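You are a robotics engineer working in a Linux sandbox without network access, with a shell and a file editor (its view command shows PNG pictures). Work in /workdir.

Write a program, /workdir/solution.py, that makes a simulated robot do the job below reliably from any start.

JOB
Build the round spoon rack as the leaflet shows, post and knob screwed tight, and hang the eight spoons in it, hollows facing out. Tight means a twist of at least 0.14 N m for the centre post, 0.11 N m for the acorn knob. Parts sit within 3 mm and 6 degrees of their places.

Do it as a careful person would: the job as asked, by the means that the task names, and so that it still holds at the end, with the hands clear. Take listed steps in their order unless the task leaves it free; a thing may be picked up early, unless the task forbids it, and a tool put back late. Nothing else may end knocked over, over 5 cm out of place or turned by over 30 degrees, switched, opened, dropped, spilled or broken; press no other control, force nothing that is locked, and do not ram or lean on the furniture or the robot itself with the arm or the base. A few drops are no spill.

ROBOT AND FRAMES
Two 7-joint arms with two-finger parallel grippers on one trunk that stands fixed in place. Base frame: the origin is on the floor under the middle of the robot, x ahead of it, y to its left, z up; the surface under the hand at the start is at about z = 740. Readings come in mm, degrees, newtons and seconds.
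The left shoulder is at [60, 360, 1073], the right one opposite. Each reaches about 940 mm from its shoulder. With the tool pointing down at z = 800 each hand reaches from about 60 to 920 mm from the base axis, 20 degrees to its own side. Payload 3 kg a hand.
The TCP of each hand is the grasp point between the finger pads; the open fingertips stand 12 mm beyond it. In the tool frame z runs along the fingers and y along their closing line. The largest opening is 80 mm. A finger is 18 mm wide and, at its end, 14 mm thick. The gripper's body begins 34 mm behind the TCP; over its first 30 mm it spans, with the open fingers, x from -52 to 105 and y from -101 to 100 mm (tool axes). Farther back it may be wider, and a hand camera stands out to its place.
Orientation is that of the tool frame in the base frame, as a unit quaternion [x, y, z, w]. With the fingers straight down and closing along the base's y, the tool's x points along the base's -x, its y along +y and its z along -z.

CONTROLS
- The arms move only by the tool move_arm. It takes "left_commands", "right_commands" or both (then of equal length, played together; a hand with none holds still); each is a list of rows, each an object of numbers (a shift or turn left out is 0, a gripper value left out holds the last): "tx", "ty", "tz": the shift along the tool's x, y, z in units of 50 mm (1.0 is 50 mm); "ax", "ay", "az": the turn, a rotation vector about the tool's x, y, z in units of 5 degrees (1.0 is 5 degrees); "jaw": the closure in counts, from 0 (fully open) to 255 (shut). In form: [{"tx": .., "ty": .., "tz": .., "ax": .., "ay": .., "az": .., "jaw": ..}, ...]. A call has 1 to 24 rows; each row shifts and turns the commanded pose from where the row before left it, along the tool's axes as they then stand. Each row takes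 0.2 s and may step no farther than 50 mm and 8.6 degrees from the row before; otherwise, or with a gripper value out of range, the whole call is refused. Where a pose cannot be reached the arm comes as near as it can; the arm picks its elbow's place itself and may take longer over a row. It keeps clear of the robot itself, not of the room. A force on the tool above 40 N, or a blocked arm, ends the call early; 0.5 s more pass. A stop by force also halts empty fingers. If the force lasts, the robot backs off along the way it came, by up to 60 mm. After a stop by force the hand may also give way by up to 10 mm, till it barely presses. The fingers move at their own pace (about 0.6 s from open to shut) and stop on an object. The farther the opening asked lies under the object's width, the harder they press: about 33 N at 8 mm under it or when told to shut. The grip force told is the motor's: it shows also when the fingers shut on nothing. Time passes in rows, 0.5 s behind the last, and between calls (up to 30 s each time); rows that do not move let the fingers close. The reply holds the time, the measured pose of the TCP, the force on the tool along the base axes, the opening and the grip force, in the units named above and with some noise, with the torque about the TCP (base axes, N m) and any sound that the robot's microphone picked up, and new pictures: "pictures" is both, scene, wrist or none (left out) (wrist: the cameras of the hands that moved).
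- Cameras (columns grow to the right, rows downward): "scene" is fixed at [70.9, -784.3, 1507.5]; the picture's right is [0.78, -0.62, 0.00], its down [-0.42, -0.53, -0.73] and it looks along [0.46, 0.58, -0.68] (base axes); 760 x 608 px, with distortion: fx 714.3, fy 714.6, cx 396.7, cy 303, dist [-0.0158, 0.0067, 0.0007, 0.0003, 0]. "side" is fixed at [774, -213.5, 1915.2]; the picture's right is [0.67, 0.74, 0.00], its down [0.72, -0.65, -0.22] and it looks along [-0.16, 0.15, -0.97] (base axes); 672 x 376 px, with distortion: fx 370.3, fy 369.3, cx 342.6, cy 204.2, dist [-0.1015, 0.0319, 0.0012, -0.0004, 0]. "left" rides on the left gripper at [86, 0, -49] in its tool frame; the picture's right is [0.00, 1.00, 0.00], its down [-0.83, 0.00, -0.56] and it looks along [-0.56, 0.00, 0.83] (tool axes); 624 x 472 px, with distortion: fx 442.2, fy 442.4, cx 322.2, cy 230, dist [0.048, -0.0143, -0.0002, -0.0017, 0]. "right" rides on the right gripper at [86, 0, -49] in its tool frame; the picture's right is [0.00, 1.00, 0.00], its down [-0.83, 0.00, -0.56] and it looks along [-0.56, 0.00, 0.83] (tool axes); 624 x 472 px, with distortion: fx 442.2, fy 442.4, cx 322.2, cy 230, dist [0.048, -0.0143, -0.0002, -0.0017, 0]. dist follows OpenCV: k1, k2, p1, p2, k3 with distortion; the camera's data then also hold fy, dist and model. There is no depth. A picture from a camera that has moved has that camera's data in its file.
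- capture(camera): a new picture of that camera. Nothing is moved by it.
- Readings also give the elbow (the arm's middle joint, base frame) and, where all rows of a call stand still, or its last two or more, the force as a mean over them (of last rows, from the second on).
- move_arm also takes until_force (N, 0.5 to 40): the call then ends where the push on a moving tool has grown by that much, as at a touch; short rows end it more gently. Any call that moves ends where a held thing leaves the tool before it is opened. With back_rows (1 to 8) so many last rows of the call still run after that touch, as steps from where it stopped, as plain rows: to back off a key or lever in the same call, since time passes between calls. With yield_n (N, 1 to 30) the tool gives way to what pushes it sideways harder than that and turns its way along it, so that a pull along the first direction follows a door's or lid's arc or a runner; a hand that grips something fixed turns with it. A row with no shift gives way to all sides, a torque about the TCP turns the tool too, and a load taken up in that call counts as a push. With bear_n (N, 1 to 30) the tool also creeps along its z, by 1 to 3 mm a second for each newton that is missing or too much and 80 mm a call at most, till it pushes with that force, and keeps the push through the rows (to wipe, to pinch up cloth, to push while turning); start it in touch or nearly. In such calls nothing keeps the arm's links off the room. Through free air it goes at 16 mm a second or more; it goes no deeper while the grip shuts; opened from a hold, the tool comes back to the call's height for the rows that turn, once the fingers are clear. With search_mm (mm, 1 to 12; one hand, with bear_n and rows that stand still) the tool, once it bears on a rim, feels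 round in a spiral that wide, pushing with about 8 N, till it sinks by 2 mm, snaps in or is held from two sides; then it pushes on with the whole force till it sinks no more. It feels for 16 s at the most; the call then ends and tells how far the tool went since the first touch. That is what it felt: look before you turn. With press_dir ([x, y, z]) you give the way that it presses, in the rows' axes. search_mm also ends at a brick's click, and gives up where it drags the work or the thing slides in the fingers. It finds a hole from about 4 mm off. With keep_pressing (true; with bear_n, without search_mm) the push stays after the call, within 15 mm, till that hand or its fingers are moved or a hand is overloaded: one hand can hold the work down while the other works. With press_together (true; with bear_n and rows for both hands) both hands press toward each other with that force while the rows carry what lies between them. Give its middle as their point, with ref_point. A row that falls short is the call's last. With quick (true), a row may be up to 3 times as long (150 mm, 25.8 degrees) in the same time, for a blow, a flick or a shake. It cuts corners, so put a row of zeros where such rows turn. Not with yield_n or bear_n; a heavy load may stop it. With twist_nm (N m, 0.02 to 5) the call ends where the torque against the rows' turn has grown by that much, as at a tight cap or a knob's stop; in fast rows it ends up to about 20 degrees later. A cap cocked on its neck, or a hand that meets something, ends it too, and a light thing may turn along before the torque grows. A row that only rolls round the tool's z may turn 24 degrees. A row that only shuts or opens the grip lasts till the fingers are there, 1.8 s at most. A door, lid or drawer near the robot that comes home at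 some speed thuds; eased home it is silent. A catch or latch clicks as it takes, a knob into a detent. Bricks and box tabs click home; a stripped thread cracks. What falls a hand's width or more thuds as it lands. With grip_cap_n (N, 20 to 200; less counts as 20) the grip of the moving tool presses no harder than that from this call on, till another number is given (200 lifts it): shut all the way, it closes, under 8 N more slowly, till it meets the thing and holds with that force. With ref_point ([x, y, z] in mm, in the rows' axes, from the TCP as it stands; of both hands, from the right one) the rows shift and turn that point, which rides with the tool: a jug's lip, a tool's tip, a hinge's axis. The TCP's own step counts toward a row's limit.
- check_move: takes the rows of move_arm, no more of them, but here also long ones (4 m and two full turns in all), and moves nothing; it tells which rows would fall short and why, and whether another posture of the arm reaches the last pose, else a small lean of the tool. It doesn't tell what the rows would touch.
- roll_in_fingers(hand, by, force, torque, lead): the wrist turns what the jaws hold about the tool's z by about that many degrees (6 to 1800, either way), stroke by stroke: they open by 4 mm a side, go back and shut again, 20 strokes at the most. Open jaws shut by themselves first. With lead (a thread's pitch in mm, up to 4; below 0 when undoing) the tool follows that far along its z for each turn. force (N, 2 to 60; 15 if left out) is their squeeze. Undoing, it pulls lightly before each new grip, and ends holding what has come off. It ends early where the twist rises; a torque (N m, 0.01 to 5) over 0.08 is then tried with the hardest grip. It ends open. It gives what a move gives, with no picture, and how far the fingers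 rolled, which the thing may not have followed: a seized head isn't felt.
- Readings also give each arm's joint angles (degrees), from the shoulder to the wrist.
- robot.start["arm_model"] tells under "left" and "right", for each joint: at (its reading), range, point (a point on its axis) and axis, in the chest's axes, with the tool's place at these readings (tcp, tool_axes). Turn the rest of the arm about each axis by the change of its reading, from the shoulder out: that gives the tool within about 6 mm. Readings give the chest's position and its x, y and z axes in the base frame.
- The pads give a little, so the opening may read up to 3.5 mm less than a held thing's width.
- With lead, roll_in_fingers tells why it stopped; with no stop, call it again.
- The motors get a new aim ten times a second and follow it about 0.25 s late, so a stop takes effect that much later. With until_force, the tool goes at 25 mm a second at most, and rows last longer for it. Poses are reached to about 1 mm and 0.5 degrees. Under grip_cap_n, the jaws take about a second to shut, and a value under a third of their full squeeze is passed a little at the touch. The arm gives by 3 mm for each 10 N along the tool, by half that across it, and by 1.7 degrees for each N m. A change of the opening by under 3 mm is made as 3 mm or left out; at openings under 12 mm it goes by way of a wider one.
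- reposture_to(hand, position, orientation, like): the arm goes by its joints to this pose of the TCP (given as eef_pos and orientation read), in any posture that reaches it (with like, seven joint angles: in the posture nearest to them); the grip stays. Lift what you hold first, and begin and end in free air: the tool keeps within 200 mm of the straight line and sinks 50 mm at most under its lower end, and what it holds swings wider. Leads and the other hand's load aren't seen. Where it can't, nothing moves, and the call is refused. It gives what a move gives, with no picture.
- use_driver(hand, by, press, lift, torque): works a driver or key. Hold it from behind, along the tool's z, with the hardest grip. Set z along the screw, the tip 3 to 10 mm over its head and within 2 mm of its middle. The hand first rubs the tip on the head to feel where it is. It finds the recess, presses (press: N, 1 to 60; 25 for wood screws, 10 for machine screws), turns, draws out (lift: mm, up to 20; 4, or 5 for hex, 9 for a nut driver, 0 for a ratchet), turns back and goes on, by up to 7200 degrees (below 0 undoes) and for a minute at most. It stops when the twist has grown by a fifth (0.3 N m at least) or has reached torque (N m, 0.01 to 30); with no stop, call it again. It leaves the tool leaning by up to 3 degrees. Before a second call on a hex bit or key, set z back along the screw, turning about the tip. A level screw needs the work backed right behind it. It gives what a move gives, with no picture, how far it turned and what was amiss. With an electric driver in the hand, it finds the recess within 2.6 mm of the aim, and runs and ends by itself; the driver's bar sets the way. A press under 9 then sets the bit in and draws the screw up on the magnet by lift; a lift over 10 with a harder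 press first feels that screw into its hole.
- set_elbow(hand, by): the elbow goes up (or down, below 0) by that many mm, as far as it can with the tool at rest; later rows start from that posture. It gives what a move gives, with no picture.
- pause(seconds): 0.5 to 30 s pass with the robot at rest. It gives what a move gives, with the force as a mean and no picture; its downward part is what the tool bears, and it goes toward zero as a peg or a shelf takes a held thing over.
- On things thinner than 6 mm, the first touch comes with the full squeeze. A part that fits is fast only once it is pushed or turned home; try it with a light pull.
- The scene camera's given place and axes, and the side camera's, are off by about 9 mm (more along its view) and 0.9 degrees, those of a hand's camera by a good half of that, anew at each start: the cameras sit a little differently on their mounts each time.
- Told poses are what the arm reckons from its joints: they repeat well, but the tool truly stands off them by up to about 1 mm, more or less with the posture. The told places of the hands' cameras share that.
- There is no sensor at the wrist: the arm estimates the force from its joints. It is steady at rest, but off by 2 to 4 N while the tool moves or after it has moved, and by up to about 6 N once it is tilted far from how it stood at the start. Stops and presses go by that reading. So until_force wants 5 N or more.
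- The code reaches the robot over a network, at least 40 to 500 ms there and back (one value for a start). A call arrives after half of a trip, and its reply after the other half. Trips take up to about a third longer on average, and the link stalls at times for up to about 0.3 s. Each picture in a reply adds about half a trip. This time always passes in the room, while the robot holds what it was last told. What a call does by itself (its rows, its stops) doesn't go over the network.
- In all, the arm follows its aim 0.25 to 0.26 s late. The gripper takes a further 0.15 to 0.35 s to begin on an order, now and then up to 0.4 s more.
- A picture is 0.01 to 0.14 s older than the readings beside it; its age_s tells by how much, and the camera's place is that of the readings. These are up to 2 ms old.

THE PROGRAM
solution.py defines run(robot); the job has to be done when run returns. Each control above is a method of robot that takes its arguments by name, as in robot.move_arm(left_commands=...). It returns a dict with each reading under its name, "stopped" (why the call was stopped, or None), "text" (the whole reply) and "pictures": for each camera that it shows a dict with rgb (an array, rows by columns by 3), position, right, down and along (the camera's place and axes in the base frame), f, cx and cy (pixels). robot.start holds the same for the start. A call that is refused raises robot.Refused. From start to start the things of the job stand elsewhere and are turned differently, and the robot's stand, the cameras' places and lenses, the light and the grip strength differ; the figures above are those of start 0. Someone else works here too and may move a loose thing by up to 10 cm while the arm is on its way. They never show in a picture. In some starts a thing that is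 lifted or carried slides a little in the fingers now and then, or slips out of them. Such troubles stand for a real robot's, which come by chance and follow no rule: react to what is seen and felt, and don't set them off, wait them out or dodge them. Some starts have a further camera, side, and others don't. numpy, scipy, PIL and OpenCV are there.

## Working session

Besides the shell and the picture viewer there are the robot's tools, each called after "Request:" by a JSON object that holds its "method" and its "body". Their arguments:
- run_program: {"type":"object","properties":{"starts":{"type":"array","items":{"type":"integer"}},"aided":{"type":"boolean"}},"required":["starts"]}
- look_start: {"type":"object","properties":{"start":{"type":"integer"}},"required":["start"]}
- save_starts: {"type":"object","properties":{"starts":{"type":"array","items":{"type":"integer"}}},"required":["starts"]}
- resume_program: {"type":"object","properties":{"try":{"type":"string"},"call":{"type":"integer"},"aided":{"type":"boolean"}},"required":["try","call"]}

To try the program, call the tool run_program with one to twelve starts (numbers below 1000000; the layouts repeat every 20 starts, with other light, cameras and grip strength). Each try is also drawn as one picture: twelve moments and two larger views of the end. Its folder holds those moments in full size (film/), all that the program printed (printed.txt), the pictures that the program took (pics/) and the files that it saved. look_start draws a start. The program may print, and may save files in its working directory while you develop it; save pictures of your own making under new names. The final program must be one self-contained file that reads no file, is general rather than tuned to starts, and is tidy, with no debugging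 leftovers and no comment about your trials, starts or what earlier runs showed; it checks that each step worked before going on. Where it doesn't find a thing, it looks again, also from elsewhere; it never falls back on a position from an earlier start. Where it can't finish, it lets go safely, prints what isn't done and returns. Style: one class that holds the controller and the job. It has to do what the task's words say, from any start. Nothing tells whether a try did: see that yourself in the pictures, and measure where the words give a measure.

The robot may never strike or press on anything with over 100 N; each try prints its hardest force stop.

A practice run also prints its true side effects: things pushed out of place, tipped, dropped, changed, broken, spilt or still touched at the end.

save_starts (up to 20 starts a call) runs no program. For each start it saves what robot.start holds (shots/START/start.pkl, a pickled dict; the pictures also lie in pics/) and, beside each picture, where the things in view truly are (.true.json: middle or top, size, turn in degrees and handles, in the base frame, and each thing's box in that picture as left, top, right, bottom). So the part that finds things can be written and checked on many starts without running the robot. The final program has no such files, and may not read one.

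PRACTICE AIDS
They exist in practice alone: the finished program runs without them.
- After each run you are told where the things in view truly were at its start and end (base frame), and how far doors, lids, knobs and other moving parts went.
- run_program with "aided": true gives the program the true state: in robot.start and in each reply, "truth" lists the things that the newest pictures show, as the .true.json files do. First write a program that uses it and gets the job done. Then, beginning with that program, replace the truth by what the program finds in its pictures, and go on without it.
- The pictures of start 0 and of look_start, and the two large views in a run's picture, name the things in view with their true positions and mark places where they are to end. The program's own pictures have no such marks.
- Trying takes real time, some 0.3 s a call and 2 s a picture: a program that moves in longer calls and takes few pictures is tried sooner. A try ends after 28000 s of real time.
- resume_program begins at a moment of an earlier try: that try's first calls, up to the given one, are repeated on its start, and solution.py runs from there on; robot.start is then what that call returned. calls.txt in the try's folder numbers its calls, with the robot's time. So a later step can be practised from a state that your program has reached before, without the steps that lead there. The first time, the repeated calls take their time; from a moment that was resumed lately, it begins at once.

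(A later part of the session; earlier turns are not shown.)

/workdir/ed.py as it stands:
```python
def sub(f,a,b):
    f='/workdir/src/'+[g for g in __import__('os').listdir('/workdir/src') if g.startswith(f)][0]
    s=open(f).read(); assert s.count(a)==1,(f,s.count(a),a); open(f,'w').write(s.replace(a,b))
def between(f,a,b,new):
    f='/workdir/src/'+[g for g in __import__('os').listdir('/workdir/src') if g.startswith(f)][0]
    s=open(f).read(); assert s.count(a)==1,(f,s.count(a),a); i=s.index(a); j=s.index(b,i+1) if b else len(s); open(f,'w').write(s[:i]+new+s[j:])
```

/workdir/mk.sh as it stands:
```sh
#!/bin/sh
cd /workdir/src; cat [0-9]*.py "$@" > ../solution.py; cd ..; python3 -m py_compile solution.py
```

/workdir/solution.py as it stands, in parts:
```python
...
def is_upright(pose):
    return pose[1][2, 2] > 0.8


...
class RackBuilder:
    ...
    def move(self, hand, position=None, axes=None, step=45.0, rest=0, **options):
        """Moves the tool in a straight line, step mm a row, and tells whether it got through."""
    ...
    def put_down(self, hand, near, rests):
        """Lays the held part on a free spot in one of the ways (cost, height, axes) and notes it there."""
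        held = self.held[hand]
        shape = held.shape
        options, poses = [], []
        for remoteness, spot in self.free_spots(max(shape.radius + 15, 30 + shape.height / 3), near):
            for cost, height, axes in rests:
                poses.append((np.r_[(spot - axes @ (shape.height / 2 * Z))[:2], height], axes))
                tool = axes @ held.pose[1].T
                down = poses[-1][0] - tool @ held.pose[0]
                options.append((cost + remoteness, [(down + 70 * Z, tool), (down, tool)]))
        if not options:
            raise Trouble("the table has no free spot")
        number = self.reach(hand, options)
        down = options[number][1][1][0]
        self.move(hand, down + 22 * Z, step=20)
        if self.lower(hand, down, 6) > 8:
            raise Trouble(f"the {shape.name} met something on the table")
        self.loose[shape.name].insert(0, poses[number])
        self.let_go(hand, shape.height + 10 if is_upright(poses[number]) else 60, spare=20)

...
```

```bash
cd /workdir && cat src/x3.py src/x_dev.py; cat lg.sh; cat off.py; cat endv.py; ls; ls tries 2>/dev/null | tail -20
```

```text
def run(robot):
    builder(robot).do_job()


# ================================================================ dev harness
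import pickle, functools, os, time as _time, traceback as _tb
np.set_printoptions(precision=1, suppress=True, linewidth=250)
_LOG = open('log.txt', 'w', buffering=1)
_S = Record(wall={}, t0=_time.time(), calls=0, depth=0, pics=0, b=None)
def _fmt(v):
    if isinstance(v, Record):
        if hasattr(v, 'pieces'): return v.name
        if hasattr(v, 'picture'): return 'view%s' % v.picture.get('n', '')
        return '{' + ' '.join(f'{k}={_fmt(x)}' for k, x in vars(v).items()) + '}'
    if isinstance(v, np.ndarray):
        if v.shape == (3, 3):
            return f'<x{heading_of(v[:,0]):.1f} z{np.round(v[:,2]*57.3,1).tolist()}>'
        return str(np.round(v, 2 if v.size == 6 else 1).tolist()) if v.size < 10 else f'arr{v.shape}'
    if isinstance(v, (list, tuple)): return '(' + ','.join(_fmt(x) for x in v[:8]) + ('..' if len(v) > 8 else '') + ')'
    if isinstance(v, (float, np.floating)): return f'{v:.2f}'
    if callable(v): return v.__name__
    return str(v)
def log(*a): _LOG.write(f'{_S.calls:4d} ' + ' ' * _S.depth + ' '.join(_fmt(x) for x in a) + '\n')
class _Robot:
    def __init__(s, r): s.r = r; s.start = r.start; s.Refused = r.Refused
    def __getattr__(s, n):
        def call(**k):
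            t0 = _time.time()
            try: out = getattr(s.r, n)(**k)
            except s.Refused as e: log('REFUSED', n, str(e)[:150]); raise
            _S.calls += 1; _S.wall[n] = _S.wall.get(n, 0) + _time.time() - t0
            if n == 'capture':
                _S.pics += 1; p = out['pictures'][k['camera']]; p['n'] = _S.calls
                pickle.dump((k['camera'], {**p, 'rgb': cv2.imencode('.jpg', p['rgb'], [1, 97, cv2.IMWRITE_JPEG_SAMPLING_FACTOR, cv2.IMWRITE_JPEG_SAMPLING_FACTOR_444])[1]}, _S.b.mount[k['camera']] if k['camera'] in HANDS else 0, _S.b.table.get(k['camera'])), open(f'p{_S.calls}.pkl', 'wb'))
                return out
            h = k.get('hand') or ('left' if 'left_commands' in k else 'right')
            snd = [l for l in out['text'].split('\n') if 'sound' in l or 'hear' in l]
            o = {a: b for a, b in k.items() if a not in ('hand', 'position', 'orientation', 'like') and 'commands' not in a}
            _LOG.write(f"{_S.calls:4d} " + ' ' * _S.depth + f". {n[:4]} {h[0]} {out[h+'_eef_pos']} F{out[h+'_contact_force']} Tz{out[h+'_wrist_torque'][2]} w{out[h+'_width']} q{np.round(out[h+'_joint angles']).astype(int).tolist()} t{out['time']} {o or ''} {'STOP '+out['stopped'][:110] if out['stopped'] else ''} {snd or ''}\n")
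            return out
        return call
def _wrap(f, name, method=True):
    @functools.wraps(f)
    def g(*a, **k):
        args = a[1:] if method else a
        if method and name in CHECKPOINTS:
            st = {n: v for n, v in vars(a[0]).items() if n not in ('robot', 'now', 'arm')}
            st['built'] = [(s.name, p) for s, p in st['built']]
            st['held'] = {h: v and {**vars(v), 'shape': v.shape.name} for h, v in st['held'].items()}
            pickle.dump(st, open(f'ck{_S.calls}.pkl', 'wb'))
            log('wall', round(_time.time() - _S.t0), 'cpu', round(_time.process_time()), {a: round(b) for a, b in _S.wall.items()})
        if method: log('>', name, *args, *[f'{n}={_fmt(v)}' for n, v in k.items()])
        _S.depth += 1
        try: out = f(*a, **k)
        except Trouble as e: _S.depth -= 1; log('!', name, type(e).__name__, e); raise
        _S.depth -= 1
        if out is not None: log('<', name, *([] if method else args[:1]), '=', out)
        return out
    return g
CHECKPOINTS = ('attempt',)
_QUIET = 'mounted open_seats near_slots steps_left roll see_rack twist spot loose_parts hemmed_in empty_hands grips tool_for takes table_edge free_spots pose posture width force send move keep_aim check_hold shift jaws solids carried clearance rate route travel picture look read_views reach park aim_camera sweep __init__'.split()
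for _n, _f in list(vars(RackBuilder).items()):
    if callable(_f) and _n not in _QUIET: setattr(RackBuilder, _n, _wrap(_f, _n))
for _n in ('calibrate',): globals()[_n] = _wrap(globals()[_n], _n, False)
def builder(robot, resume=None):
    b = _S.b = RackBuilder(_Robot(robot))
    if resume:
        st = pickle.load(open(f'/workdir/runs/{resume[0]}/ck{resume[1]}.pkl', 'rb')); K = {s.name: s for s in KINDS}
        st['built'] = [(K[n], p) for n, p in st['built']]
        st['held'] = {h: v and Record(**{**v, 'shape': K[v['shape']]}) for h, v in st['held'].items()}
        vars(b).update(st); _S.calls = resume[1]
    return b
def steps(b, n):
    for _ in range(n):
        if b.steps_left(): b.attempt(b.steps_left()[0][1])
    b.attempt(lambda: None)
#!/bin/sh
# lg.sh RUN FROM TO [regex]
sed -E "s/ t[0-9.]+ / /; s/\{'until_force': ([0-9.]+)\}/uf\1/; s/, /,/g; s/ +/ /g; s/\. move //" /workdir/runs/$1*/log.txt | awk -v a=$2 -v b=$3 '$1>=a && $1<=b' | grep -E "${4:-.}" | cut -c1-${W:-130}
# offline builder: exec after tools.py
import re,ast
for f in sorted(glob.glob('/workdir/src/[3-9]*.py')): _src=globals().get('_src','')+open(f).read()
def log(*a): pass
exec(_src); del _src
K={s.name:s for s in KINDS}
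def offline(run,ck,call=None,layout=None):
    layout=int(run.split('start')[1])%20 if layout is None else layout
    start=pickle.load(open(f'/workdir/shots/{layout}/start.pkl','rb'))
    b=RackBuilder(Record(start=start,Refused=RuntimeError)); b.now=dict(start)
    st=pickle.load(open(f'/workdir/runs/{run}/ck{ck}.pkl','rb'))
    st['built']=[(K[n],p) for n,p in st['built']]
    st['held']={h: v and Record(**{**v,'shape':K[v['shape']]}) for h,v in st['held'].items()}
    vars(b).update(st)
    for l in open(f'/workdir/runs/{run}/log.txt'):
        m=re.match(r'\s*(\d+)\s+\. \w+ ([lr]) (\[.*?\]) F.* w([\d.]+) q(\[.*?\])',l)
        if m and int(m[1])<=(call or ck): setq(b,{'l':LEFT,'r':RIGHT}[m[2]],ast.literal_eval(m[5]),float(m[4]))
    return b
def setq(b,h,q,w=None):
    p,a=tool_poses(b.arm[h],np.array([q],float)); b.now[h+'_joint angles']=list(q); b.now[h+'_eef_pos']=p[0]; b.now[h+'_orientation']=Rotation.from_matrix(a[0]).as_quat(); b.aim[h]=(p[0],a[0])
    if w is not None: b.now[h+'_width']=w
def seen(run,n):
    cam,p,mount,table=pickle.load(open(f'/workdir/runs/{run}/p{n}.pkl','rb')); p['rgb']=cv2.imdecode(p['rgb'],1)
    return read_view(p,mount,table)
def cks(run): return sorted(int(f.split('/ck')[-1][:-4]) for f in glob.glob(f'/workdir/runs/{run}/ck*.pkl'))
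def pns(run): return sorted(int(f.split('/p')[-1][:-4]) for f in glob.glob(f'/workdir/runs/{run}/p[0-9]*.pkl'))
def top(run,b,c,r=260,S=1.0,ns=None):
    vs=[]
    for n in ns or pns(run)[:8]:
        cam,p,mount,table=pickle.load(open(f'/workdir/runs/{run}/p{n}.pkl','rb')); p['rgb']=cv2.imdecode(p['rgb'],1)
        v=read_view(p,b.mount[cam],b.table[cam]); v.shades={k:np.float32(p['rgb'][:v.colour.shape[0],:,i]) for i,k in enumerate('rgb')}; vs.append(v)
    pl,m=level_maps(vs,750,np.array([*c[:2],0.]),r,1/S)
    im=np.dstack([m[k] for k in 'rgb'])[::-1,::-1]; return np.uint8(255*(im/255)**.7)
import sys,glob,json,numpy as np,cv2,pickle,re
from PIL import Image
ims=[]
for run in sys.argv[1:]:
  for d in sorted(glob.glob(f'/workdir/runs/{run}*')):
    f=sorted(glob.glob(d+'/film/*.png'))[-1]; im=np.array(Image.open(f).convert('RGB'))
    c=json.load(open(glob.glob(d+'/pics/000_scene.json')[0]))
    st=pickle.load(open(max(glob.glob(d+'/ck*.pkl'),key=lambda f:int(re.findall(r'ck(\d+)',f)[0])),'rb'))
    if st['rack'] is None: continue
    l=(st['rack'][0]-c['position'])@np.array([c['right'],c['down'],c['along']]).T; k=im.shape[1]/Image.open(d+'/pics/000_scene.png').size[0]
    u,v=k*(c['f']*l[:2]/l[2]+[c['cx'],c['cy']]); r=k*c['f']*150/l[2]
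    M=np.array([[160/r,0,160-160/r*u],[0,160/r,170-160/r*v]]); o=cv2.warpAffine(im,M,(320,330),flags=cv2.INTER_CUBIC); o=np.uint8(255*(o/255)**.7)
    cv2.putText(o,d.split('start')[1],(4,16),0,.6,(255,255,0),2); ims.append(o)
cols=min(4,len(ims)); ims+=[ims[0]*0]*(-len(ims)%cols)
Image.fromarray(np.vstack([np.hstack(ims[i:i+cols]) for i in range(0,len(ims),cols)])).save('/workdir/v/a.png')
__pycache__
ba0.py
ed.py
endv.py
hov.py
lay.py
lg.sh
lib1.py
lib2.py
mk.sh
montage.py
off.py
old
pics
pk.py
rect.py
runs
shots
solution.py
src
start0
t.py
t2.py
tools.py
top.txt
v
```

```bash
cd /workdir && W=200 ./lg.sh 036_start41 135 156
```

```text
 135 . repo r [331.0,-559.5,1149.3] F[-0.6,-0.9,-1.5] Tz0.15 w45.8 q[-17,-42,-15,144,-11,78,-26] 
 135 > grasp left spoon ([287.7,114.6,757.5],<x152.4 z[57.3,1.2,0.0]>) ((0.00,<x-178.8 z[0.0,0.0,-57.3]>),(2.40,<x-178.8 z[-0.3,11.9,-56.0]>),(2.40,<x-178.8 z[0.3,-11.9,-56.0]>),(2.50,<x-178.8 z[-14.8
 136 l [329.9,559.8,1150.5] F[-0.3,-1.1,-2.0] Tz0.14 w21.7 q[-20,-42,-13,144,-9,78,-28] 
 137 . repo l [459.3,364.5,996.8] F[-1.1,0.8,-1.8] Tz-0.07 w21.7 q[-11,-20,14,152,-7,49,8] 
 138 . repo l [356.8,116.4,844.7] F[-0.9,1.3,-2.3] Tz0.27 w21.7 q[4,2,35,159,-3,19,43] 
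 140 l [356.9,115.1,815.0] F[0.1,-1.0,-0.7] Tz0.25 w21.7 q[6,9,29,158,-17,14,53] 
 140 > home_in left [0.0,0.0,0.0] [357.8,115.1,760.0] <x-178.7 z[0.0,0.0,-57.3]> (14,6,0)
 141 l [357.9,115.0,773.9] F[-0.8,-0.1,-1.9] Tz0.27 w21.7 q[17,18,16,155,-32,9,64] uf14 
 142 l [357.4,115.1,766.3] F[-0.5,-0.4,-1.2] Tz0.26 w21.7 q[19,20,13,154,-33,8,66] uf14 
 143 l [357.9,115.3,759.9] F[-0.2,0.8,-1.0] Tz0.15 w21.7 q[20,21,11,154,-35,7,67] uf14 
 143 < home_in = [358.2,115.1,760.0]
 143 > close_on left spoon ([287.9,113.5,757.5],<x152.4 z[57.3,1.3,0.0]>) 70 11 1.50
 144 l [357.8,115.4,759.9] F[-0.2,0.7,-1.2] Tz0.16 w10.1 q[20,21,11,154,-35,7,67] 
 145 l [358.2,115.5,790.0] F[-1.2,0.0,-1.6] Tz0.06 w10.1 q[12,15,21,156,-27,11,60] 
 146 l [358.3,115.5,825.0] F[-0.4,0.5,-3.9] Tz0.0 w10.1 q[5,7,32,158,-13,16,50] 
 146 > set_down left
 146 > put_down left [480.0,60.0,740.0] ((1.50,751.00,<x31.1 z[-28.7,-49.6,0.0]>),(1.00,751.00,<x61.1 z[-0.0,-57.3,0.0]>),(0.50,751.00,<x91.1 z[28.7,-49.6,0.0]>),(0.00,751.00,<x121.1 z[49.6,-28.7,0.0]
 147 . repo l [492.6,436.3,823.8] F[0.0,0.4,-2.4] Tz0.35 w10.1 q[-10,12,0,149,1,19,-41] 
 148 l [493.1,436.1,775.7] F[-1.2,1.1,-2.3] Tz0.21 w10.1 q[-10,21,0,147,1,12,-41] 
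 148 > lower left [493.0,436.0,753.4] 6
 149 l [493.1,436.1,752.9] F[0.0,-0.5,-1.6] Tz0.21 w10.1 q[-10,25,0,146,1,9,-41] uf6 STOP stopped in row 6 (left hand): the force on the tool passed its limit at 40 N (the readings are from after the 
 150 l [493.1,436.2,752.9] F[-0.4,0.0,-1.4] Tz0.21 w10.1 q[-10,25,0,146,1,9,-41] 
 150 < lower = -0.50
 150 > let_go left 60 spare=20
 151 l [493.1,436.2,752.9] F[0.0,-0.2,-1.3] Tz0.18 w30.1 q[-10,25,0,146,1,9,-41] 
 152 l [492.6,436.1,812.7] F[-0.2,-0.9,-2.3] Tz0.02 w30.1 q[-10,14,0,148,1,18,-41] 
 152 > hemmed_in
 152 < hemmed_in = (([470.4,143.3,763.8],<x77.2 z[57.1,-5.3,0.3]>))
 152 > bring_near spoon ([470.4,143.3,763.8],<x77.2 z[57.1,-5.3,0.3]>)
 152 > grasp left spoon ([470.4,143.3,763.8],<x77.2 z[57.1,-5.3,0.3]>) ((0.00,<x174.7 z[0.0,0.0,-57.3]>),(2.40,<x174.7 z[1.1,11.9,-56.0]>),(2.40,<x174.7 z[-1.1,-11.9,-56.0]>),(2.50,<x174.7 z[-14.8,1.4
 153 l [492.7,436.1,812.8] F[-0.4,-1.2,-2.3] Tz0.04 w22.0 q[-10,14,0,148,1,18,-41] 
 154 . repo l [540.3,136.5,851.4] F[-1.5,0.5,-2.2] Tz0.12 w22.0 q[19,18,6,132,-3,31,22] 
 156 l [539.8,136.9,815.3] F[-1.4,-0.9,-1.9] Tz0.22 w22.0 q[17,23,7,131,-6,26,12] 
 156 > home_in left [0.0,0.0,0.0] [540.2,136.6,760.0] <x163.2 z[0.0,0.0,-57.3]> (14,6,0)
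```

```bash
cd /workdir && python3 - <<'E'
exec(open('ed.py').read())
sub('50','''        down = options[number][1][1][0]
        self.move(hand, down + 22 * Z, step=20)''','''        down = options[number][1][1][0] + (0 if is_upright(poses[number]) else 4.5) * Z
        self.move(hand, down + 22 * Z, step=20)''')
E
./mk.sh x_dev.py x3.py && wc -l solution.py
```

```text
1715 solution.py
```

Request:
{"method": "run_program", "body": {"starts": [53,54,55,56,57,58,59,61,62,66,67,69]}}

```text
start 53: the program ran to its end; ended at 257 s after 167 calls; force stops 0; side effects: none; picture: runs/038_start53/film.png
truly, at the start (base frame, mm): spoon rack foot middle [591.0, 3.0, 819.0], turned -61.0 degrees; large spoon wheel middle [642.0, -222.0, 753.0], turned -98.0 degrees; small crown wheel middle [551.0, -446.0, 751.0], turned -169.0 degrees; boxwood spindle middle [411.0, -111.0, 784.0], turned -99.0 degrees; boxwood spindle middle [404.0, -153.0, 784.0], turned -99.0 degrees; boxwood spindle middle [398.0, -194.0, 784.0], turned -99.0 degrees; boxwood spindle middle [391.0, -236.0, 784.0], turned -99.0 degrees; boxwood spindle middle [454.0, -118.0, 784.0], turned -99.0 degrees; boxwood spindle middle [448.0, -160.0, 784.0], turned -99.0 degrees; boxwood spindle middle [441.0, -201.0, 784.0], turned -99.0 degrees; boxwood spindle middle [435.0, -243.0, 784.0], turned -99.0 degrees; boxwood spoon middle [459.0, 439.0, 756.0], turned -89.0 degrees; boxwood spoon middle [460.0, 382.0, 756.0], turned -89.0 degrees; boxwood spoon middle [461.0, 324.0, 756.0], turned -89.0 degrees; boxwood spoon middle [462.0, 266.0, 756.0], turned -89.0 degrees; boxwood spoon middle [646.0, 403.0, 756.0], turned -91.0 degrees
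truly, at the end (base frame, mm): spoon rack foot middle [591.0, 3.0, 819.0], turned -61.0 degrees; large spoon wheel middle [642.0, -222.0, 753.0], turned -98.0 degrees; small crown wheel middle [551.0, -446.0, 751.0], turned -169.0 degrees; boxwood spindle middle [411.0, -111.0, 784.0], turned -99.0 degrees; boxwood spindle middle [404.0, -153.0, 784.0], turned -99.0 degrees; boxwood spindle middle [398.0, -194.0, 784.0], turned -99.0 degrees; boxwood spindle middle [391.0, -236.0, 784.0], turned -99.0 degrees; boxwood spindle middle [454.0, -118.0, 784.0], turned -99.0 degrees; boxwood spindle middle [448.0, -160.0, 784.0], turned -99.0 degrees; boxwood spindle middle [441.0, -201.0, 784.0], turned -99.0 degrees; boxwood spindle middle [435.0, -243.0, 784.0], turned -99.0 degrees; boxwood spoon middle [459.0, 439.0, 756.0], turned -89.0 degrees; boxwood spoon middle [460.0, 382.0, 756.0], turned -89.0 degrees; boxwood spoon middle [461.0, 324.0, 756.0], turned -89.0 degrees; boxwood spoon middle [462.0, 266.0, 756.0], turned -89.0 degrees; boxwood spoon middle [646.0, 403.0, 756.0], turned -91.0 degrees
Trouble: no hand can get at the knob.
Trouble: no hand can get at the knob.
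Trouble: no hand can get at the knob.
Trouble: no hand can get at the knob.
Trouble: no hand can get at the knob.
Trouble: no hand can get at the knob.
Not done: set the large wheel on the foot; start the centre post; tighten the centre post; set the spindles; press the crown on; start the knob; tighten the knob; hang the spoons.

start 54: the program ran to its end; ended at 1961 s after 1182 calls; force stops 1, the hardest at 174 N; side effects: none; picture: runs/038_start54/film.png
truly, at the start (base frame, mm): spoon rack foot middle [622.0, -95.0, 819.0], turned -7.0 degrees; large spoon wheel middle [657.0, -296.0, 753.0], turned -80.0 degrees; small crown wheel middle [516.0, -606.0, 751.0], turned -50.0 degrees; boxwood spindle middle [433.0, -231.0, 784.0], turned -90.0 degrees; boxwood spindle middle [434.0, -273.0, 784.0], turned -90.0 degrees; boxwood spindle middle [434.0, -315.0, 784.0], turned -90.0 degrees; boxwood spindle middle [434.0, -357.0, 784.0], turned -90.0 degrees; boxwood spindle middle [477.0, -231.0, 784.0], turned -90.0 degrees; boxwood spindle middle [478.0, -273.0, 784.0], turned -90.0 degrees; boxwood spindle middle [478.0, -315.0, 784.0], turned -90.0 degrees; boxwood spindle middle [478.0, -357.0, 784.0], turned -90.0 degrees; boxwood spoon middle [501.0, 289.0, 756.0], turned -94.0 degrees; boxwood spoon middle [497.0, 231.0, 756.0], turned -94.0 degrees; boxwood spoon middle [493.0, 173.0, 756.0], turned -94.0 degrees; boxwood spoon middle [490.0, 115.0, 756.0], turned -94.0 degrees; boxwood spoon middle [691.0, 239.0, 756.0], turned -91.0 degrees
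truly, at the end (base frame, mm): spoon rack foot middle [621.0, -88.0, 819.0], turned -20.0 degrees; large spoon wheel middle [622.0, -88.0, 878.0], turned -72.0 degrees; small crown wheel middle [622.0, -87.0, 944.0], turned 18.0 degrees; boxwood spindle middle [584.0, -120.0, 905.0], turned -62.0 degrees; boxwood spindle middle [618.0, -137.0, 905.0], turned 12.0 degrees; boxwood spindle middle [654.0, -126.0, 905.0], turned 61.0 degrees; boxwood spindle middle [672.0, -92.0, 905.0], turned 65.0 degrees; boxwood spindle middle [660.0, -55.0, 905.0], turned 111.0 degrees; boxwood spindle middle [590.0, -49.0, 905.0], turned -173.0 degrees; boxwood spindle middle [626.0, -38.0, 905.0], turned 158.0 degrees; boxwood spindle middle [572.0, -83.0, 905.0], turned -161.0 degrees; boxwood spoon middle [546.0, -112.0, 863.0], turned -71.0 degrees; boxwood spoon middle [586.0, -159.0, 863.0], turned -27.0 degrees; boxwood spoon middle [699.0, -63.0, 863.0], turned 108.0 degrees; boxwood spoon middle [598.0, -12.0, 863.0], turned -162.0 degrees; boxwood spoon middle [646.0, -164.0, 863.0], turned 18.0 degrees
Trouble: the wheel does not go onto the stud.
The rack is built and its eight spoons hang in it.

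start 55: the program ran to its end; ended at 1937 s after 1197 calls; force stops 0; side effects: none; picture: runs/038_start55/film.png
truly, at the start (base frame, mm): spoon rack foot middle [595.0, -178.0, 819.0], turned -171.0 degrees; large spoon wheel middle [613.0, -400.0, 753.0], turned -92.0 degrees; small crown wheel middle [548.0, -601.0, 751.0], turned -156.0 degrees; boxwood spindle middle [422.0, -283.0, 784.0], turned -100.0 degrees; boxwood spindle middle [414.0, -324.0, 784.0], turned -100.0 degrees; boxwood spindle middle [406.0, -365.0, 784.0], turned -100.0 degrees; boxwood spindle middle [399.0, -407.0, 784.0], turned -100.0 degrees; boxwood spindle middle [465.0, -291.0, 784.0], turned -100.0 degrees; boxwood spindle middle [457.0, -332.0, 784.0], turned -100.0 degrees; boxwood spindle middle [450.0, -373.0, 784.0], turned -100.0 degrees; boxwood spindle middle [442.0, -415.0, 784.0], turned -100.0 degrees; boxwood spoon middle [442.0, 244.0, 756.0], turned -86.0 degrees; boxwood spoon middle [447.0, 186.0, 756.0], turned -86.0 degrees; boxwood spoon middle [451.0, 128.0, 756.0], turned -86.0 degrees; boxwood spoon middle [455.0, 70.0, 756.0], turned -86.0 degrees; boxwood spoon middle [701.0, 246.0, 756.0], turned -112.0 degrees
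truly, at the end (base frame, mm): spoon rack foot middle [581.0, -195.0, 819.0], turned 172.0 degrees; large spoon wheel middle [582.0, -196.0, 878.0], turned -70.0 degrees; small crown wheel middle [581.0, -195.0, 944.0], turned -70.0 degrees; boxwood spindle middle [579.0, -246.0, 905.0], turned -39.0 degrees; boxwood spindle middle [615.0, -232.0, 905.0], turned 56.0 degrees; boxwood spindle middle [631.0, -198.0, 905.0], turned 54.0 degrees; boxwood spindle middle [548.0, -159.0, 905.0], turned 154.0 degrees; boxwood spindle middle [532.0, -193.0, 905.0], turned -107.0 degrees; boxwood spindle middle [545.0, -229.0, 905.0], turned -42.0 degrees; boxwood spoon middle [609.0, -271.0, 863.0], turned 20.0 degrees; boxwood spoon middle [506.0, -222.0, 863.0], turned -71.0 degrees; boxwood spoon middle [616.0, -123.0, 863.0], turned 155.0 degrees; boxwood spoon middle [510.0, -161.0, 863.0], turned -115.0 degrees; boxwood spoon middle [547.0, -268.0, 863.0], turned -26.0 degrees; boxwood spoon middle [654.0, -230.0, 863.0], turned 64.0 degrees; boxwood spoon middle [657.0, -168.0, 863.0], turned 110.0 degrees
The rack is built and its eight spoons hang in it.

start 56: the program ran to its end; ended at 843 s after 524 calls; force stops 0; side effects: none; picture: runs/038_start56/film.png
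truly, at the start (base frame, mm): spoon rack foot middle [559.0, -119.0, 819.0], turned 158.0 degrees; large spoon wheel middle [555.0, -365.0, 753.0], turned -99.0 degrees; small crown wheel middle [385.0, -637.0, 751.0], turned -14.0 degrees; boxwood spindle middle [329.0, -301.0, 784.0], turned -79.0 degrees; boxwood spindle middle [336.0, -342.0, 784.0], turned -79.0 degrees; boxwood spindle middle [344.0, -383.0, 784.0], turned -79.0 degrees; boxwood spindle middle [352.0, -425.0, 784.0], turned -79.0 degrees; boxwood spindle middle [372.0, -293.0, 784.0], turned -79.0 degrees; boxwood spindle middle [380.0, -334.0, 784.0], turned -79.0 degrees; boxwood spindle middle [388.0, -375.0, 784.0], turned -79.0 degrees; boxwood spindle middle [396.0, -416.0, 784.0], turned -79.0 degrees; boxwood spoon middle [406.0, 240.0, 756.0], turned -93.0 degrees; boxwood spoon middle [403.0, 182.0, 756.0], turned -93.0 degrees; boxwood spoon middle [400.0, 124.0, 756.0], turned -93.0 degrees; boxwood spoon middle [397.0, 66.0, 756.0], turned -93.0 degrees; boxwood spoon middle [596.0, 222.0, 756.0], turned -95.0 degrees
truly, at the end (base frame, mm): spoon rack foot middle [556.0, -117.0, 819.0], turned 95.0 degrees; large spoon wheel middle [556.0, -117.0, 878.0], turned -168.0 degrees; small crown wheel middle [385.0, -637.0, 751.0], turned -14.0 degrees; boxwood spindle middle [547.0, -165.0, 905.0], turned -143.0 degrees; boxwood spindle middle [516.0, -146.0, 905.0], turned 47.0 degrees; boxwood spindle middle [507.0, -107.0, 905.0], turned 65.0 degrees; boxwood spindle middle [528.0, -75.0, 905.0], turned -55.0 degrees; boxwood spindle middle [565.0, -67.0, 905.0], turned -159.0 degrees; boxwood spindle middle [597.0, -88.0, 906.0], turned 65.0 degrees; boxwood spindle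 middle [606.0, -125.0, 905.0], turned 23.0 degrees; boxwood spindle middle [630.0, -206.0, 747.0], turned 134.0 degrees; boxwood spoon middle [406.0, 240.0, 756.0], turned -93.0 degrees; boxwood spoon middle [403.0, 182.0, 756.0], turned -93.0 degrees; boxwood spoon middle [400.0, 124.0, 756.0], turned -93.0 degrees; boxwood spoon middle [397.0, 66.0, 756.0], turned -93.0 degrees; boxwood spoon middle [596.0, 222.0, 756.0], turned -95.0 degrees
Trouble: the left hand missed the post.
Trouble: the post is not where it was.
Trouble: the spindle slipped out of the right hand.
Trouble: no hand can get at the spindle.
Trouble: no hand can get at the spindle.
Trouble: no hand can get at the spindle.
Trouble: no hand can get at the spindle.
Trouble: no hand can get at the spindle.
Trouble: no hand can get at the spindle.
Not done: set the spindles; press the crown on; start the knob; tighten the knob; hang the spoons; turn the rack back.

start 57: the program ran to its end; ended at 2141 s after 1252 calls; force stops 1, the hardest at 40 N; side effects: none; picture: runs/038_start57/film.png
truly, at the start (base frame, mm): spoon rack foot middle [488.0, -76.0, 819.0], turned -55.0 degrees; large spoon wheel middle [508.0, -294.0, 753.0], turned -89.0 degrees; small crown wheel middle [390.0, -575.0, 751.0], turned 147.0 degrees; boxwood spindle middle [281.0, -176.0, 784.0], turned -94.0 degrees; boxwood spindle middle [278.0, -217.0, 784.0], turned -94.0 degrees; boxwood spindle middle [275.0, -259.0, 784.0], turned -94.0 degrees; boxwood spindle middle [272.0, -301.0, 784.0], turned -94.0 degrees; boxwood spindle middle [325.0, -179.0, 784.0], turned -94.0 degrees; boxwood spindle middle [322.0, -221.0, 784.0], turned -94.0 degrees; boxwood spindle middle [319.0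, -263.0, 784.0], turned -94.0 degrees; boxwood spindle middle [315.0, -305.0, 784.0], turned -94.0 degrees; boxwood spoon middle [327.0, 311.0, 756.0], turned -86.0 degrees; boxwood spoon middle [331.0, 253.0, 756.0], turned -86.0 degrees; boxwood spoon middle [335.0, 195.0, 756.0], turned -86.0 degrees; boxwood spoon middle [339.0, 137.0, 756.0], turned -86.0 degrees; boxwood spoon middle [528.0, 262.0, 756.0], turned -91.0 degrees
truly, at the end (base frame, mm): spoon rack foot middle [497.0, -86.0, 819.0], turned -79.0 degrees; large spoon wheel middle [497.0, -86.0, 878.0], turned -81.0 degrees; small crown wheel middle [497.0, -86.0, 944.0], turned -126.0 degrees; boxwood spindle middle [454.0, -112.0, 905.0], turned 152.0 degrees; boxwood spindle middle [485.0, -135.0, 905.0], turned 75.0 degrees; boxwood spindle middle [523.0, -129.0, 905.0], turned 120.0 degrees; boxwood spindle middle [546.0, -98.0, 905.0], turned -56.0 degrees; boxwood spindle middle [540.0, -60.0, 905.0], turned 143.0 degrees; boxwood spindle middle [509.0, -37.0, 905.0], turned -169.0 degrees; boxwood spindle middle [471.0, -43.0, 905.0], turned -54.0 degrees; boxwood spindle middle [449.0, -74.0, 905.0], turned 108.0 degrees; boxwood spoon middle [509.0, -166.0, 863.0], turned 14.0 degrees; boxwood spoon middle [576.0, -74.0, 863.0], turned 101.0 degrees; boxwood spoon middle [484.0, -7.0, 863.0], turned -172.0 degrees; boxwood spoon middle [432.0, -39.0, 863.0], turned -127.0 degrees; boxwood spoon middle [561.0, -133.0, 863.0], turned 54.0 degrees
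Trouble: the post slipped out of the left hand.
Trouble: the left hand met something on its way down.
Trouble: the right hand met something on its way down.
Trouble: the right hand missed the spoon.
Trouble: the spoon slipped out of the right hand.
Trouble: the hands find no place to pass the spoon.
Trouble: the hands find no place to pass the spoon.
The rack is built and its eight spoons hang in it.

start 58: the program ran to its end; ended at 306 s after 140 calls; force stops 0; side effects: rack spoon8 is still touched; picture: runs/038_start58/film.png
truly, at the start (base frame, mm): spoon rack foot middle [619.0, 73.0, 819.0], turned 42.0 degrees; large spoon wheel middle [618.0, -171.0, 753.0], turned -90.0 degrees; small crown wheel middle [465.0, -444.0, 751.0], turned 55.0 degrees; boxwood spindle middle [416.0, -69.0, 784.0], turned -89.0 degrees; boxwood spindle middle [417.0, -111.0, 784.0], turned -89.0 degrees; boxwood spindle middle [417.0, -153.0, 784.0], turned -89.0 degrees; boxwood spindle middle [418.0, -195.0, 784.0], turned -89.0 degrees; boxwood spindle middle [460.0, -68.0, 784.0], turned -89.0 degrees; boxwood spindle middle [461.0, -110.0, 784.0], turned -89.0 degrees; boxwood spindle middle [461.0, -152.0, 784.0], turned -89.0 degrees; boxwood spindle middle [462.0, -194.0, 784.0], turned -89.0 degrees; boxwood spoon middle [445.0, 416.0, 756.0], turned -96.0 degrees; boxwood spoon middle [439.0, 358.0, 756.0], turned -96.0 degrees; boxwood spoon middle [433.0, 301.0, 756.0], turned -96.0 degrees; boxwood spoon middle [426.0, 243.0, 756.0], turned -96.0 degrees; boxwood spoon middle [645.0, 389.0, 756.0], turned -93.0 degrees
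truly, at the end (base frame, mm): spoon rack foot middle [619.0, 73.0, 819.0], turned 42.0 degrees; large spoon wheel middle [618.0, -171.0, 753.0], turned -90.0 degrees; small crown wheel middle [465.0, -444.0, 751.0], turned 55.0 degrees; boxwood spindle middle [416.0, -69.0, 784.0], turned -89.0 degrees; boxwood spindle middle [417.0, -111.0, 784.0], turned -89.0 degrees; boxwood spindle middle [417.0, -153.0, 784.0], turned -89.0 degrees; boxwood spindle middle [418.0, -195.0, 784.0], turned -89.0 degrees; boxwood spindle middle [460.0, -68.0, 784.0], turned -89.0 degrees; boxwood spindle middle [461.0, -110.0, 784.0], turned -89.0 degrees; boxwood spindle middle [461.0, -152.0, 784.0], turned -89.0 degrees; boxwood spindle middle [462.0, -194.0, 784.0], turned -89.0 degrees; boxwood spoon middle [445.0, 416.0, 756.0], turned -96.0 degrees; boxwood spoon middle [439.0, 358.0, 756.0], turned -96.0 degrees; boxwood spoon middle [433.0, 301.0, 756.0], turned -96.0 degrees; boxwood spoon middle [426.0, 243.0, 756.0], turned -96.0 degrees; boxwood spoon middle [645.0, 389.0, 756.0], turned -93.0 degrees
Trouble: the left hand finds no way to [ 804. -341.  753.].
Trouble: the left hand finds no way to [ 804. -341.  753.].
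Trouble: the left hand finds no way to [ 804. -341.  753.].
Trouble: the left hand finds no way to [ 804. -341.  753.].
Trouble: the left hand finds no way to [ 804. -341.  753.].
Trouble: the left hand finds no way to [ 804. -341.  753.].
Trouble: the left hand finds no way to [ 804. -341.  753.].
Not done: set the large wheel on the foot; start the centre post; tighten the centre post; set the spindles; press the crown on; start the knob; tighten the knob; hang the spoons.

start 59: the program ran to its end; ended at 1847 s after 1091 calls; force stops 0; side effects: none; picture: runs/038_start59/film.png
truly, at the start (base frame, mm): spoon rack foot middle [666.0, -71.0, 819.0], turned -77.0 degrees; large spoon wheel middle [637.0, -291.0, 753.0], turned -94.0 degrees; small crown wheel middle [691.0, -545.0, 751.0], turned -131.0 degrees; boxwood spindle middle [432.0, -213.0, 784.0], turned -87.0 degrees; boxwood spindle middle [434.0, -255.0, 784.0], turned -87.0 degrees; boxwood spindle middle [436.0, -297.0, 784.0], turned -87.0 degrees; boxwood spindle middle [438.0, -339.0, 784.0], turned -87.0 degrees; boxwood spindle middle [476.0, -211.0, 784.0], turned -87.0 degrees; boxwood spindle middle [478.0, -253.0, 784.0], turned -87.0 degrees; boxwood spindle middle [480.0, -295.0, 784.0], turned -87.0 degrees; boxwood spindle middle [482.0, -337.0, 784.0], turned -87.0 degrees; boxwood spoon middle [507.0, 322.0, 756.0], turned -94.0 degrees; boxwood spoon middle [503.0, 264.0, 756.0], turned -94.0 degrees; boxwood spoon middle [499.0, 206.0, 756.0], turned -94.0 degrees; boxwood spoon middle [494.0, 148.0, 756.0], turned -94.0 degrees; boxwood spoon middle [689.0, 315.0, 756.0], turned -82.0 degrees
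truly, at the end (base frame, mm): spoon rack foot middle [666.0, -67.0, 819.0], turned -96.0 degrees; large spoon wheel middle [666.0, -66.0, 878.0], turned -116.0 degrees; small crown wheel middle [666.0, -66.0, 944.0], turned -27.0 degrees; boxwood spindle middle [716.0, -70.0, 905.0], turned 67.0 degrees; boxwood spindle middle [699.0, -104.0, 905.0], turned 21.0 degrees; boxwood spindle middle [662.0, -116.0, 905.0], turned -24.0 degrees; boxwood spindle middle [628.0, -99.0, 905.0], turned -56.0 degrees; boxwood spindle middle [616.0, -63.0, 905.0], turned -45.0 degrees; boxwood spindle middle [633.0, -29.0, 905.0], turned 176.0 degrees; boxwood spindle middle [669.0, -16.0, 905.0], turned 158.0 degrees; boxwood spindle middle [704.0, -33.0, 905.0], turned 155.0 degrees; boxwood spoon middle [692.0, -143.0, 863.0], turned 19.0 degrees; boxwood spoon middle [743.0, -41.0, 863.0], turned 109.0 degrees; boxwood spoon middle [702.0, 5.0, 863.0], turned 154.0 degrees; boxwood spoon middle [630.0, -138.0, 863.0], turned -26.0 degrees; boxwood spoon middle [737.0, -102.0, 863.0], turned 63.0 degrees
Trouble: the spindle is not where it was.
Trouble: the spindle is not where it was.
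Trouble: the spindle is not where it was.
Trouble: the spindle is not where it was.
Trouble: the spindle is not where it was.
The rack is built and its eight spoons hang in it.

start 61: the program ran to its end; ended at 1799 s after 1104 calls; force stops 0; side effects: none; picture: runs/038_start61/film.png
truly, at the start (base frame, mm): spoon rack foot middle [470.0, -24.0, 819.0], turned -86.0 degrees; large spoon wheel middle [524.0, -319.0, 753.0], turned 176.0 degrees; small crown wheel middle [364.0, -527.0, 751.0], turned 109.0 degrees; boxwood spindle middle [301.0, -222.0, 784.0], turned -93.0 degrees; boxwood spindle middle [299.0, -264.0, 784.0], turned -93.0 degrees; boxwood spindle middle [297.0, -306.0, 784.0], turned -93.0 degrees; boxwood spindle middle [295.0, -348.0, 784.0], turned -93.0 degrees; boxwood spindle middle [345.0, -224.0, 784.0], turned -93.0 degrees; boxwood spindle middle [343.0, -266.0, 784.0], turned -93.0 degrees; boxwood spindle middle [341.0, -308.0, 784.0], turned -93.0 degrees; boxwood spindle middle [339.0, -350.0, 784.0], turned -93.0 degrees; boxwood spoon middle [360.0, 290.0, 756.0], turned -88.0 degrees; boxwood spoon middle [361.0, 232.0, 756.0], turned -88.0 degrees; boxwood spoon middle [363.0, 175.0, 756.0], turned -88.0 degrees; boxwood spoon middle [365.0, 117.0, 756.0], turned -88.0 degrees; boxwood spoon middle [565.0, 310.0, 756.0], turned -96.0 degrees
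truly, at the end (base frame, mm): spoon rack foot middle [470.0, -19.0, 819.0], turned -102.0 degrees; large spoon wheel middle [470.0, -19.0, 878.0], turned -159.0 degrees; small crown wheel middle [470.0, -19.0, 944.0], turned -159.0 degrees; boxwood spindle middle [469.0, -69.0, 905.0], turned -161.0 degrees; boxwood spindle middle [505.0, -55.0, 905.0], turned -74.0 degrees; boxwood spindle middle [520.0, -20.0, 905.0], turned -41.0 degrees; boxwood spindle middle [506.0, 16.0, 905.0], turned -57.0 degrees; boxwood spindle middle [471.0, 31.0, 905.0], turned -159.0 degrees; boxwood spindle middle [435.0, 17.0, 905.0], turned 163.0 degrees; boxwood spindle middle [420.0, -18.0, 905.0], turned 128.0 degrees; boxwood spindle middle [434.0, -53.0, 905.0], turned 151.0 degrees; boxwood spoon middle [500.0, -94.0, 863.0], turned 21.0 degrees; boxwood spoon middle [545.0, 10.0, 863.0], turned 111.0 degrees; boxwood spoon middle [441.0, 56.0, 863.0], turned -160.0 degrees; boxwood spoon middle [395.0, -48.0, 863.0], turned -69.0 degrees; boxwood spoon middle [438.0, -93.0, 863.0], turned -23.0 degrees
Trouble: the right hand finds no way to [437. 201. 977.].
Trouble: the right hand finds no way to [438. 203. 976.].
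Trouble: the right hand finds no way to [434. 199. 979.].
The rack is built and its eight spoons hang in it.

start 62: the program ran to its end; ended at 2053 s after 1064 calls; force stops 0; side effects: none; picture: runs/038_start62/film.png
truly, at the start (base frame, mm): spoon rack foot middle [483.0, -97.0, 819.0], turned 68.0 degrees; large spoon wheel middle [519.0, -311.0, 753.0], turned -90.0 degrees; small crown wheel middle [459.0, -504.0, 751.0], turned -105.0 degrees; boxwood spindle middle [320.0, -229.0, 784.0], turned -81.0 degrees; boxwood spindle middle [327.0, -271.0, 784.0], turned -81.0 degrees; boxwood spindle middle [333.0, -312.0, 784.0], turned -81.0 degrees; boxwood spindle middle [340.0, -354.0, 784.0], turned -81.0 degrees; boxwood spindle middle [364.0, -222.0, 784.0], turned -81.0 degrees; boxwood spindle middle [370.0, -264.0, 784.0], turned -81.0 degrees; boxwood spindle middle [377.0, -305.0, 784.0], turned -81.0 degrees; boxwood spindle middle [383.0, -347.0, 784.0], turned -81.0 degrees; boxwood spoon middle [367.0, 341.0, 756.0], turned -102.0 degrees; boxwood spoon middle [355.0, 285.0, 756.0], turned -102.0 degrees; boxwood spoon middle [343.0, 228.0, 756.0], turned -102.0 degrees; boxwood spoon middle [331.0, 171.0, 756.0], turned -102.0 degrees; boxwood spoon middle [584.0, 326.0, 756.0], turned -88.0 degrees
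truly, at the end (base frame, mm): spoon rack foot middle [480.0, -93.0, 819.0], turned 48.0 degrees; large spoon wheel middle [480.0, -93.0, 878.0], turned -73.0 degrees; small crown wheel middle [480.0, -93.0, 944.0], turned -73.0 degrees; boxwood spindle middle [530.0, -98.0, 905.0], turned -51.0 degrees; boxwood spindle middle [512.0, -131.0, 905.0], turned -96.0 degrees; boxwood spindle middle [476.0, -142.0, 905.0], turned 95.0 degrees; boxwood spindle middle [442.0, -125.0, 905.0], turned 97.0 degrees; boxwood spindle middle [430.0, -88.0, 905.0], turned -81.0 degrees; boxwood spindle middle [448.0, -54.0, 905.0], turned 176.0 degrees; boxwood spindle middle [485.0, -43.0, 905.0], turned 118.0 degrees; boxwood spindle middle [519.0, -61.0, 905.0], turned -153.0 degrees; boxwood spoon middle [456.0, -17.0, 863.0], turned -162.0 degrees; boxwood spoon middle [404.0, -116.0, 863.0], turned -73.0 degrees; boxwood spoon middle [504.0, -169.0, 863.0], turned 18.0 degrees; boxwood spoon middle [557.0, -69.0, 863.0], turned 107.0 degrees; boxwood spoon middle [410.0, -56.0, 863.0], turned -118.0 degrees
The rack is built and its eight spoons hang in it.

start 66: the program ran to its end; ended at 1652 s after 1098 calls; force stops 0; side effects: none; picture: runs/038_start66/film.png
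truly, at the start (base frame, mm): spoon rack foot middle [554.0, -174.0, 819.0], turned 5.0 degrees; large spoon wheel middle [642.0, -373.0, 753.0], turned -87.0 degrees; small crown wheel middle [472.0, -562.0, 751.0], turned -87.0 degrees; boxwood spindle middle [371.0, -187.0, 784.0], turned -91.0 degrees; boxwood spindle middle [371.0, -228.0, 784.0], turned -91.0 degrees; boxwood spindle middle [370.0, -270.0, 784.0], turned -91.0 degrees; boxwood spindle middle [369.0, -312.0, 784.0], turned -91.0 degrees; boxwood spindle middle [415.0, -187.0, 784.0], turned -91.0 degrees; boxwood spindle middle [415.0, -229.0, 784.0], turned -91.0 degrees; boxwood spindle middle [414.0, -271.0, 784.0], turned -91.0 degrees; boxwood spindle middle [413.0, -313.0, 784.0], turned -91.0 degrees; boxwood spoon middle [464.0, 276.0, 756.0], turned -92.0 degrees; boxwood spoon middle [463.0, 218.0, 756.0], turned -92.0 degrees; boxwood spoon middle [461.0, 160.0, 756.0], turned -92.0 degrees; boxwood spoon middle [460.0, 102.0, 756.0], turned -92.0 degrees; boxwood spoon middle [650.0, 262.0, 756.0], turned -95.0 degrees
truly, at the end (base frame, mm): spoon rack foot middle [552.0, -175.0, 819.0], turned -6.0 degrees; large spoon wheel middle [553.0, -174.0, 878.0], turned -64.0 degrees; small crown wheel middle [553.0, -174.0, 944.0], turned -19.0 degrees; boxwood spindle middle [520.0, -212.0, 905.0], turned -65.0 degrees; boxwood spindle middle [603.0, -171.0, 905.0], turned 76.0 degrees; boxwood spindle middle [590.0, -207.0, 905.0], turned -18.0 degrees; boxwood spindle middle [503.0, -177.0, 905.0], turned -65.0 degrees; boxwood spindle middle [586.0, -137.0, 905.0], turned 125.0 degrees; boxwood spindle middle [515.0, -141.0, 905.0], turned 176.0 degrees; boxwood spindle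 middle [550.0, -124.0, 905.0], turned 165.0 degrees; boxwood spoon middle [481.0, -210.0, 863.0], turned -62.0 degrees; boxwood spoon middle [527.0, -250.0, 863.0], turned -18.0 degrees; boxwood spoon middle [629.0, -200.0, 863.0], turned 71.0 degrees; boxwood spoon middle [578.0, -99.0, 863.0], turned 161.0 degrees; boxwood spoon middle [477.0, -149.0, 863.0], turned -109.0 degrees; boxwood spoon middle [588.0, -246.0, 863.0], turned 31.0 degrees
Trouble: the right hand finds no way to [534.  94. 980.].
Trouble: the right hand finds no way to [537.  -1. 977.].
The rack is built and its eight spoons hang in it.

start 67: the program ran to its end; ended at 1779 s after 987 calls; force stops 0; side effects: none; picture: runs/038_start67/film.png
truly, at the start (base frame, mm): spoon rack foot middle [554.0, 40.0, 819.0], turned 16.0 degrees; large spoon wheel middle [658.0, -277.0, 753.0], turned 6.0 degrees; small crown wheel middle [449.0, -402.0, 751.0], turned 92.0 degrees; boxwood spindle middle [428.0, -133.0, 784.0], turned -87.0 degrees; boxwood spindle middle [430.0, -175.0, 784.0], turned -87.0 degrees; boxwood spindle middle [432.0, -217.0, 784.0], turned -87.0 degrees; boxwood spindle middle [435.0, -259.0, 784.0], turned -87.0 degrees; boxwood spindle middle [472.0, -131.0, 784.0], turned -87.0 degrees; boxwood spindle middle [474.0, -173.0, 784.0], turned -87.0 degrees; boxwood spindle middle [476.0, -215.0, 784.0], turned -87.0 degrees; boxwood spindle middle [478.0, -257.0, 784.0], turned -87.0 degrees; boxwood spoon middle [390.0, 379.0, 756.0], turned -87.0 degrees; boxwood spoon middle [393.0, 321.0, 756.0], turned -87.0 degrees; boxwood spoon middle [396.0, 263.0, 756.0], turned -87.0 degrees; boxwood spoon middle [399.0, 205.0, 756.0], turned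 -87.0 degrees; boxwood spoon middle [568.0, 367.0, 756.0], turned -87.0 degrees
truly, at the end (base frame, mm): spoon rack foot middle [561.0, 36.0, 819.0], turned -10.0 degrees; large spoon wheel middle [562.0, 36.0, 878.0], turned 5.0 degrees; small crown wheel middle [562.0, 36.0, 944.0], turned -175.0 degrees; boxwood spindle middle [609.0, 21.0, 905.0], turned 54.0 degrees; boxwood spindle middle [585.0, -8.0, 905.0], turned 51.0 degrees; boxwood spindle middle [546.0, -11.0, 905.0], turned 2.0 degrees; boxwood spindle middle [517.0, 14.0, 905.0], turned -39.0 degrees; boxwood spindle middle [514.0, 52.0, 905.0], turned -173.0 degrees; boxwood spindle middle [539.0, 81.0, 905.0], turned -178.0 degrees; boxwood spindle middle [577.0, 84.0, 905.0], turned 147.0 degrees; boxwood spindle middle [606.0, 59.0, 905.0], turned 143.0 degrees; boxwood spoon middle [568.0, -44.0, 863.0], turned 4.0 degrees; boxwood spoon middle [622.0, -16.0, 863.0], turned 49.0 degrees; boxwood spoon middle [642.0, 43.0, 863.0], turned 94.0 degrees; boxwood spoon middle [555.0, 116.0, 863.0], turned -175.0 degrees; boxwood spoon middle [510.0, -24.0, 863.0], turned -41.0 degrees
The rack is built and its eight spoons hang in it.

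start 69: the program ran to its end; ended at 1712 s after 1127 calls; force stops 0; side effects: none; picture: runs/038_start69/film.png
truly, at the start (base frame, mm): spoon rack foot middle [565.0, -205.0, 819.0], turned -170.0 degrees; large spoon wheel middle [570.0, -456.0, 753.0], turned -85.0 degrees; small crown wheel middle [380.0, -566.0, 751.0], turned -86.0 degrees; boxwood spindle middle [352.0, -329.0, 784.0], turned -80.0 degrees; boxwood spindle middle [359.0, -370.0, 784.0], turned -80.0 degrees; boxwood spindle middle [367.0, -412.0, 784.0], turned -80.0 degrees; boxwood spindle middle [374.0, -453.0, 784.0], turned -80.0 degrees; boxwood spindle middle [396.0, -321.0, 784.0], turned -80.0 degrees; boxwood spindle middle [403.0, -363.0, 784.0], turned -80.0 degrees; boxwood spindle middle [410.0, -404.0, 784.0], turned -80.0 degrees; boxwood spindle middle [417.0, -446.0, 784.0], turned -80.0 degrees; boxwood spoon middle [413.0, 228.0, 756.0], turned -96.0 degrees; boxwood spoon middle [407.0, 170.0, 756.0], turned -96.0 degrees; boxwood spoon middle [401.0, 112.0, 756.0], turned -96.0 degrees; boxwood spoon middle [394.0, 55.0, 756.0], turned -96.0 degrees; boxwood spoon middle [618.0, 180.0, 756.0], turned -97.0 degrees
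truly, at the end (base frame, mm): spoon rack foot middle [563.0, -201.0, 819.0], turned 176.0 degrees; large spoon wheel middle [564.0, -201.0, 878.0], turned -69.0 degrees; small crown wheel middle [563.0, -201.0, 944.0], turned -24.0 degrees; boxwood spindle middle [598.0, -238.0, 905.0], turned -89.0 degrees; boxwood spindle middle [562.0, -251.0, 905.0], turned -11.0 degrees; boxwood spindle middle [527.0, -235.0, 905.0], turned -47.0 degrees; boxwood spindle middle [513.0, -200.0, 905.0], turned -108.0 degrees; boxwood spindle middle [529.0, -165.0, 905.0], turned -107.0 degrees; boxwood spindle middle [565.0, -151.0, 905.0], turned 163.0 degrees; boxwood spindle middle [600.0, -167.0, 905.0], turned 168.0 degrees; boxwood spoon middle [490.0, -168.0, 863.0], turned -114.0 degrees; boxwood spoon middle [531.0, -274.0, 863.0], turned -24.0 degrees; boxwood spoon middle [637.0, -233.0, 863.0], turned 66.0 degrees; boxwood spoon middle [596.0, -128.0, 863.0], turned 156.0 degrees; boxwood spoon middle [489.0, -230.0, 863.0], turned -68.0 degrees; boxwood spoon middle [592.0, -276.0, 863.0], turned 18.0 degrees
Trouble: the spindle slipped out of the right hand.
Trouble: no hand can get at the spindle.
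Trouble: no hand can get at the spindle.
The rack is built and its eight spoons hang in it.
```

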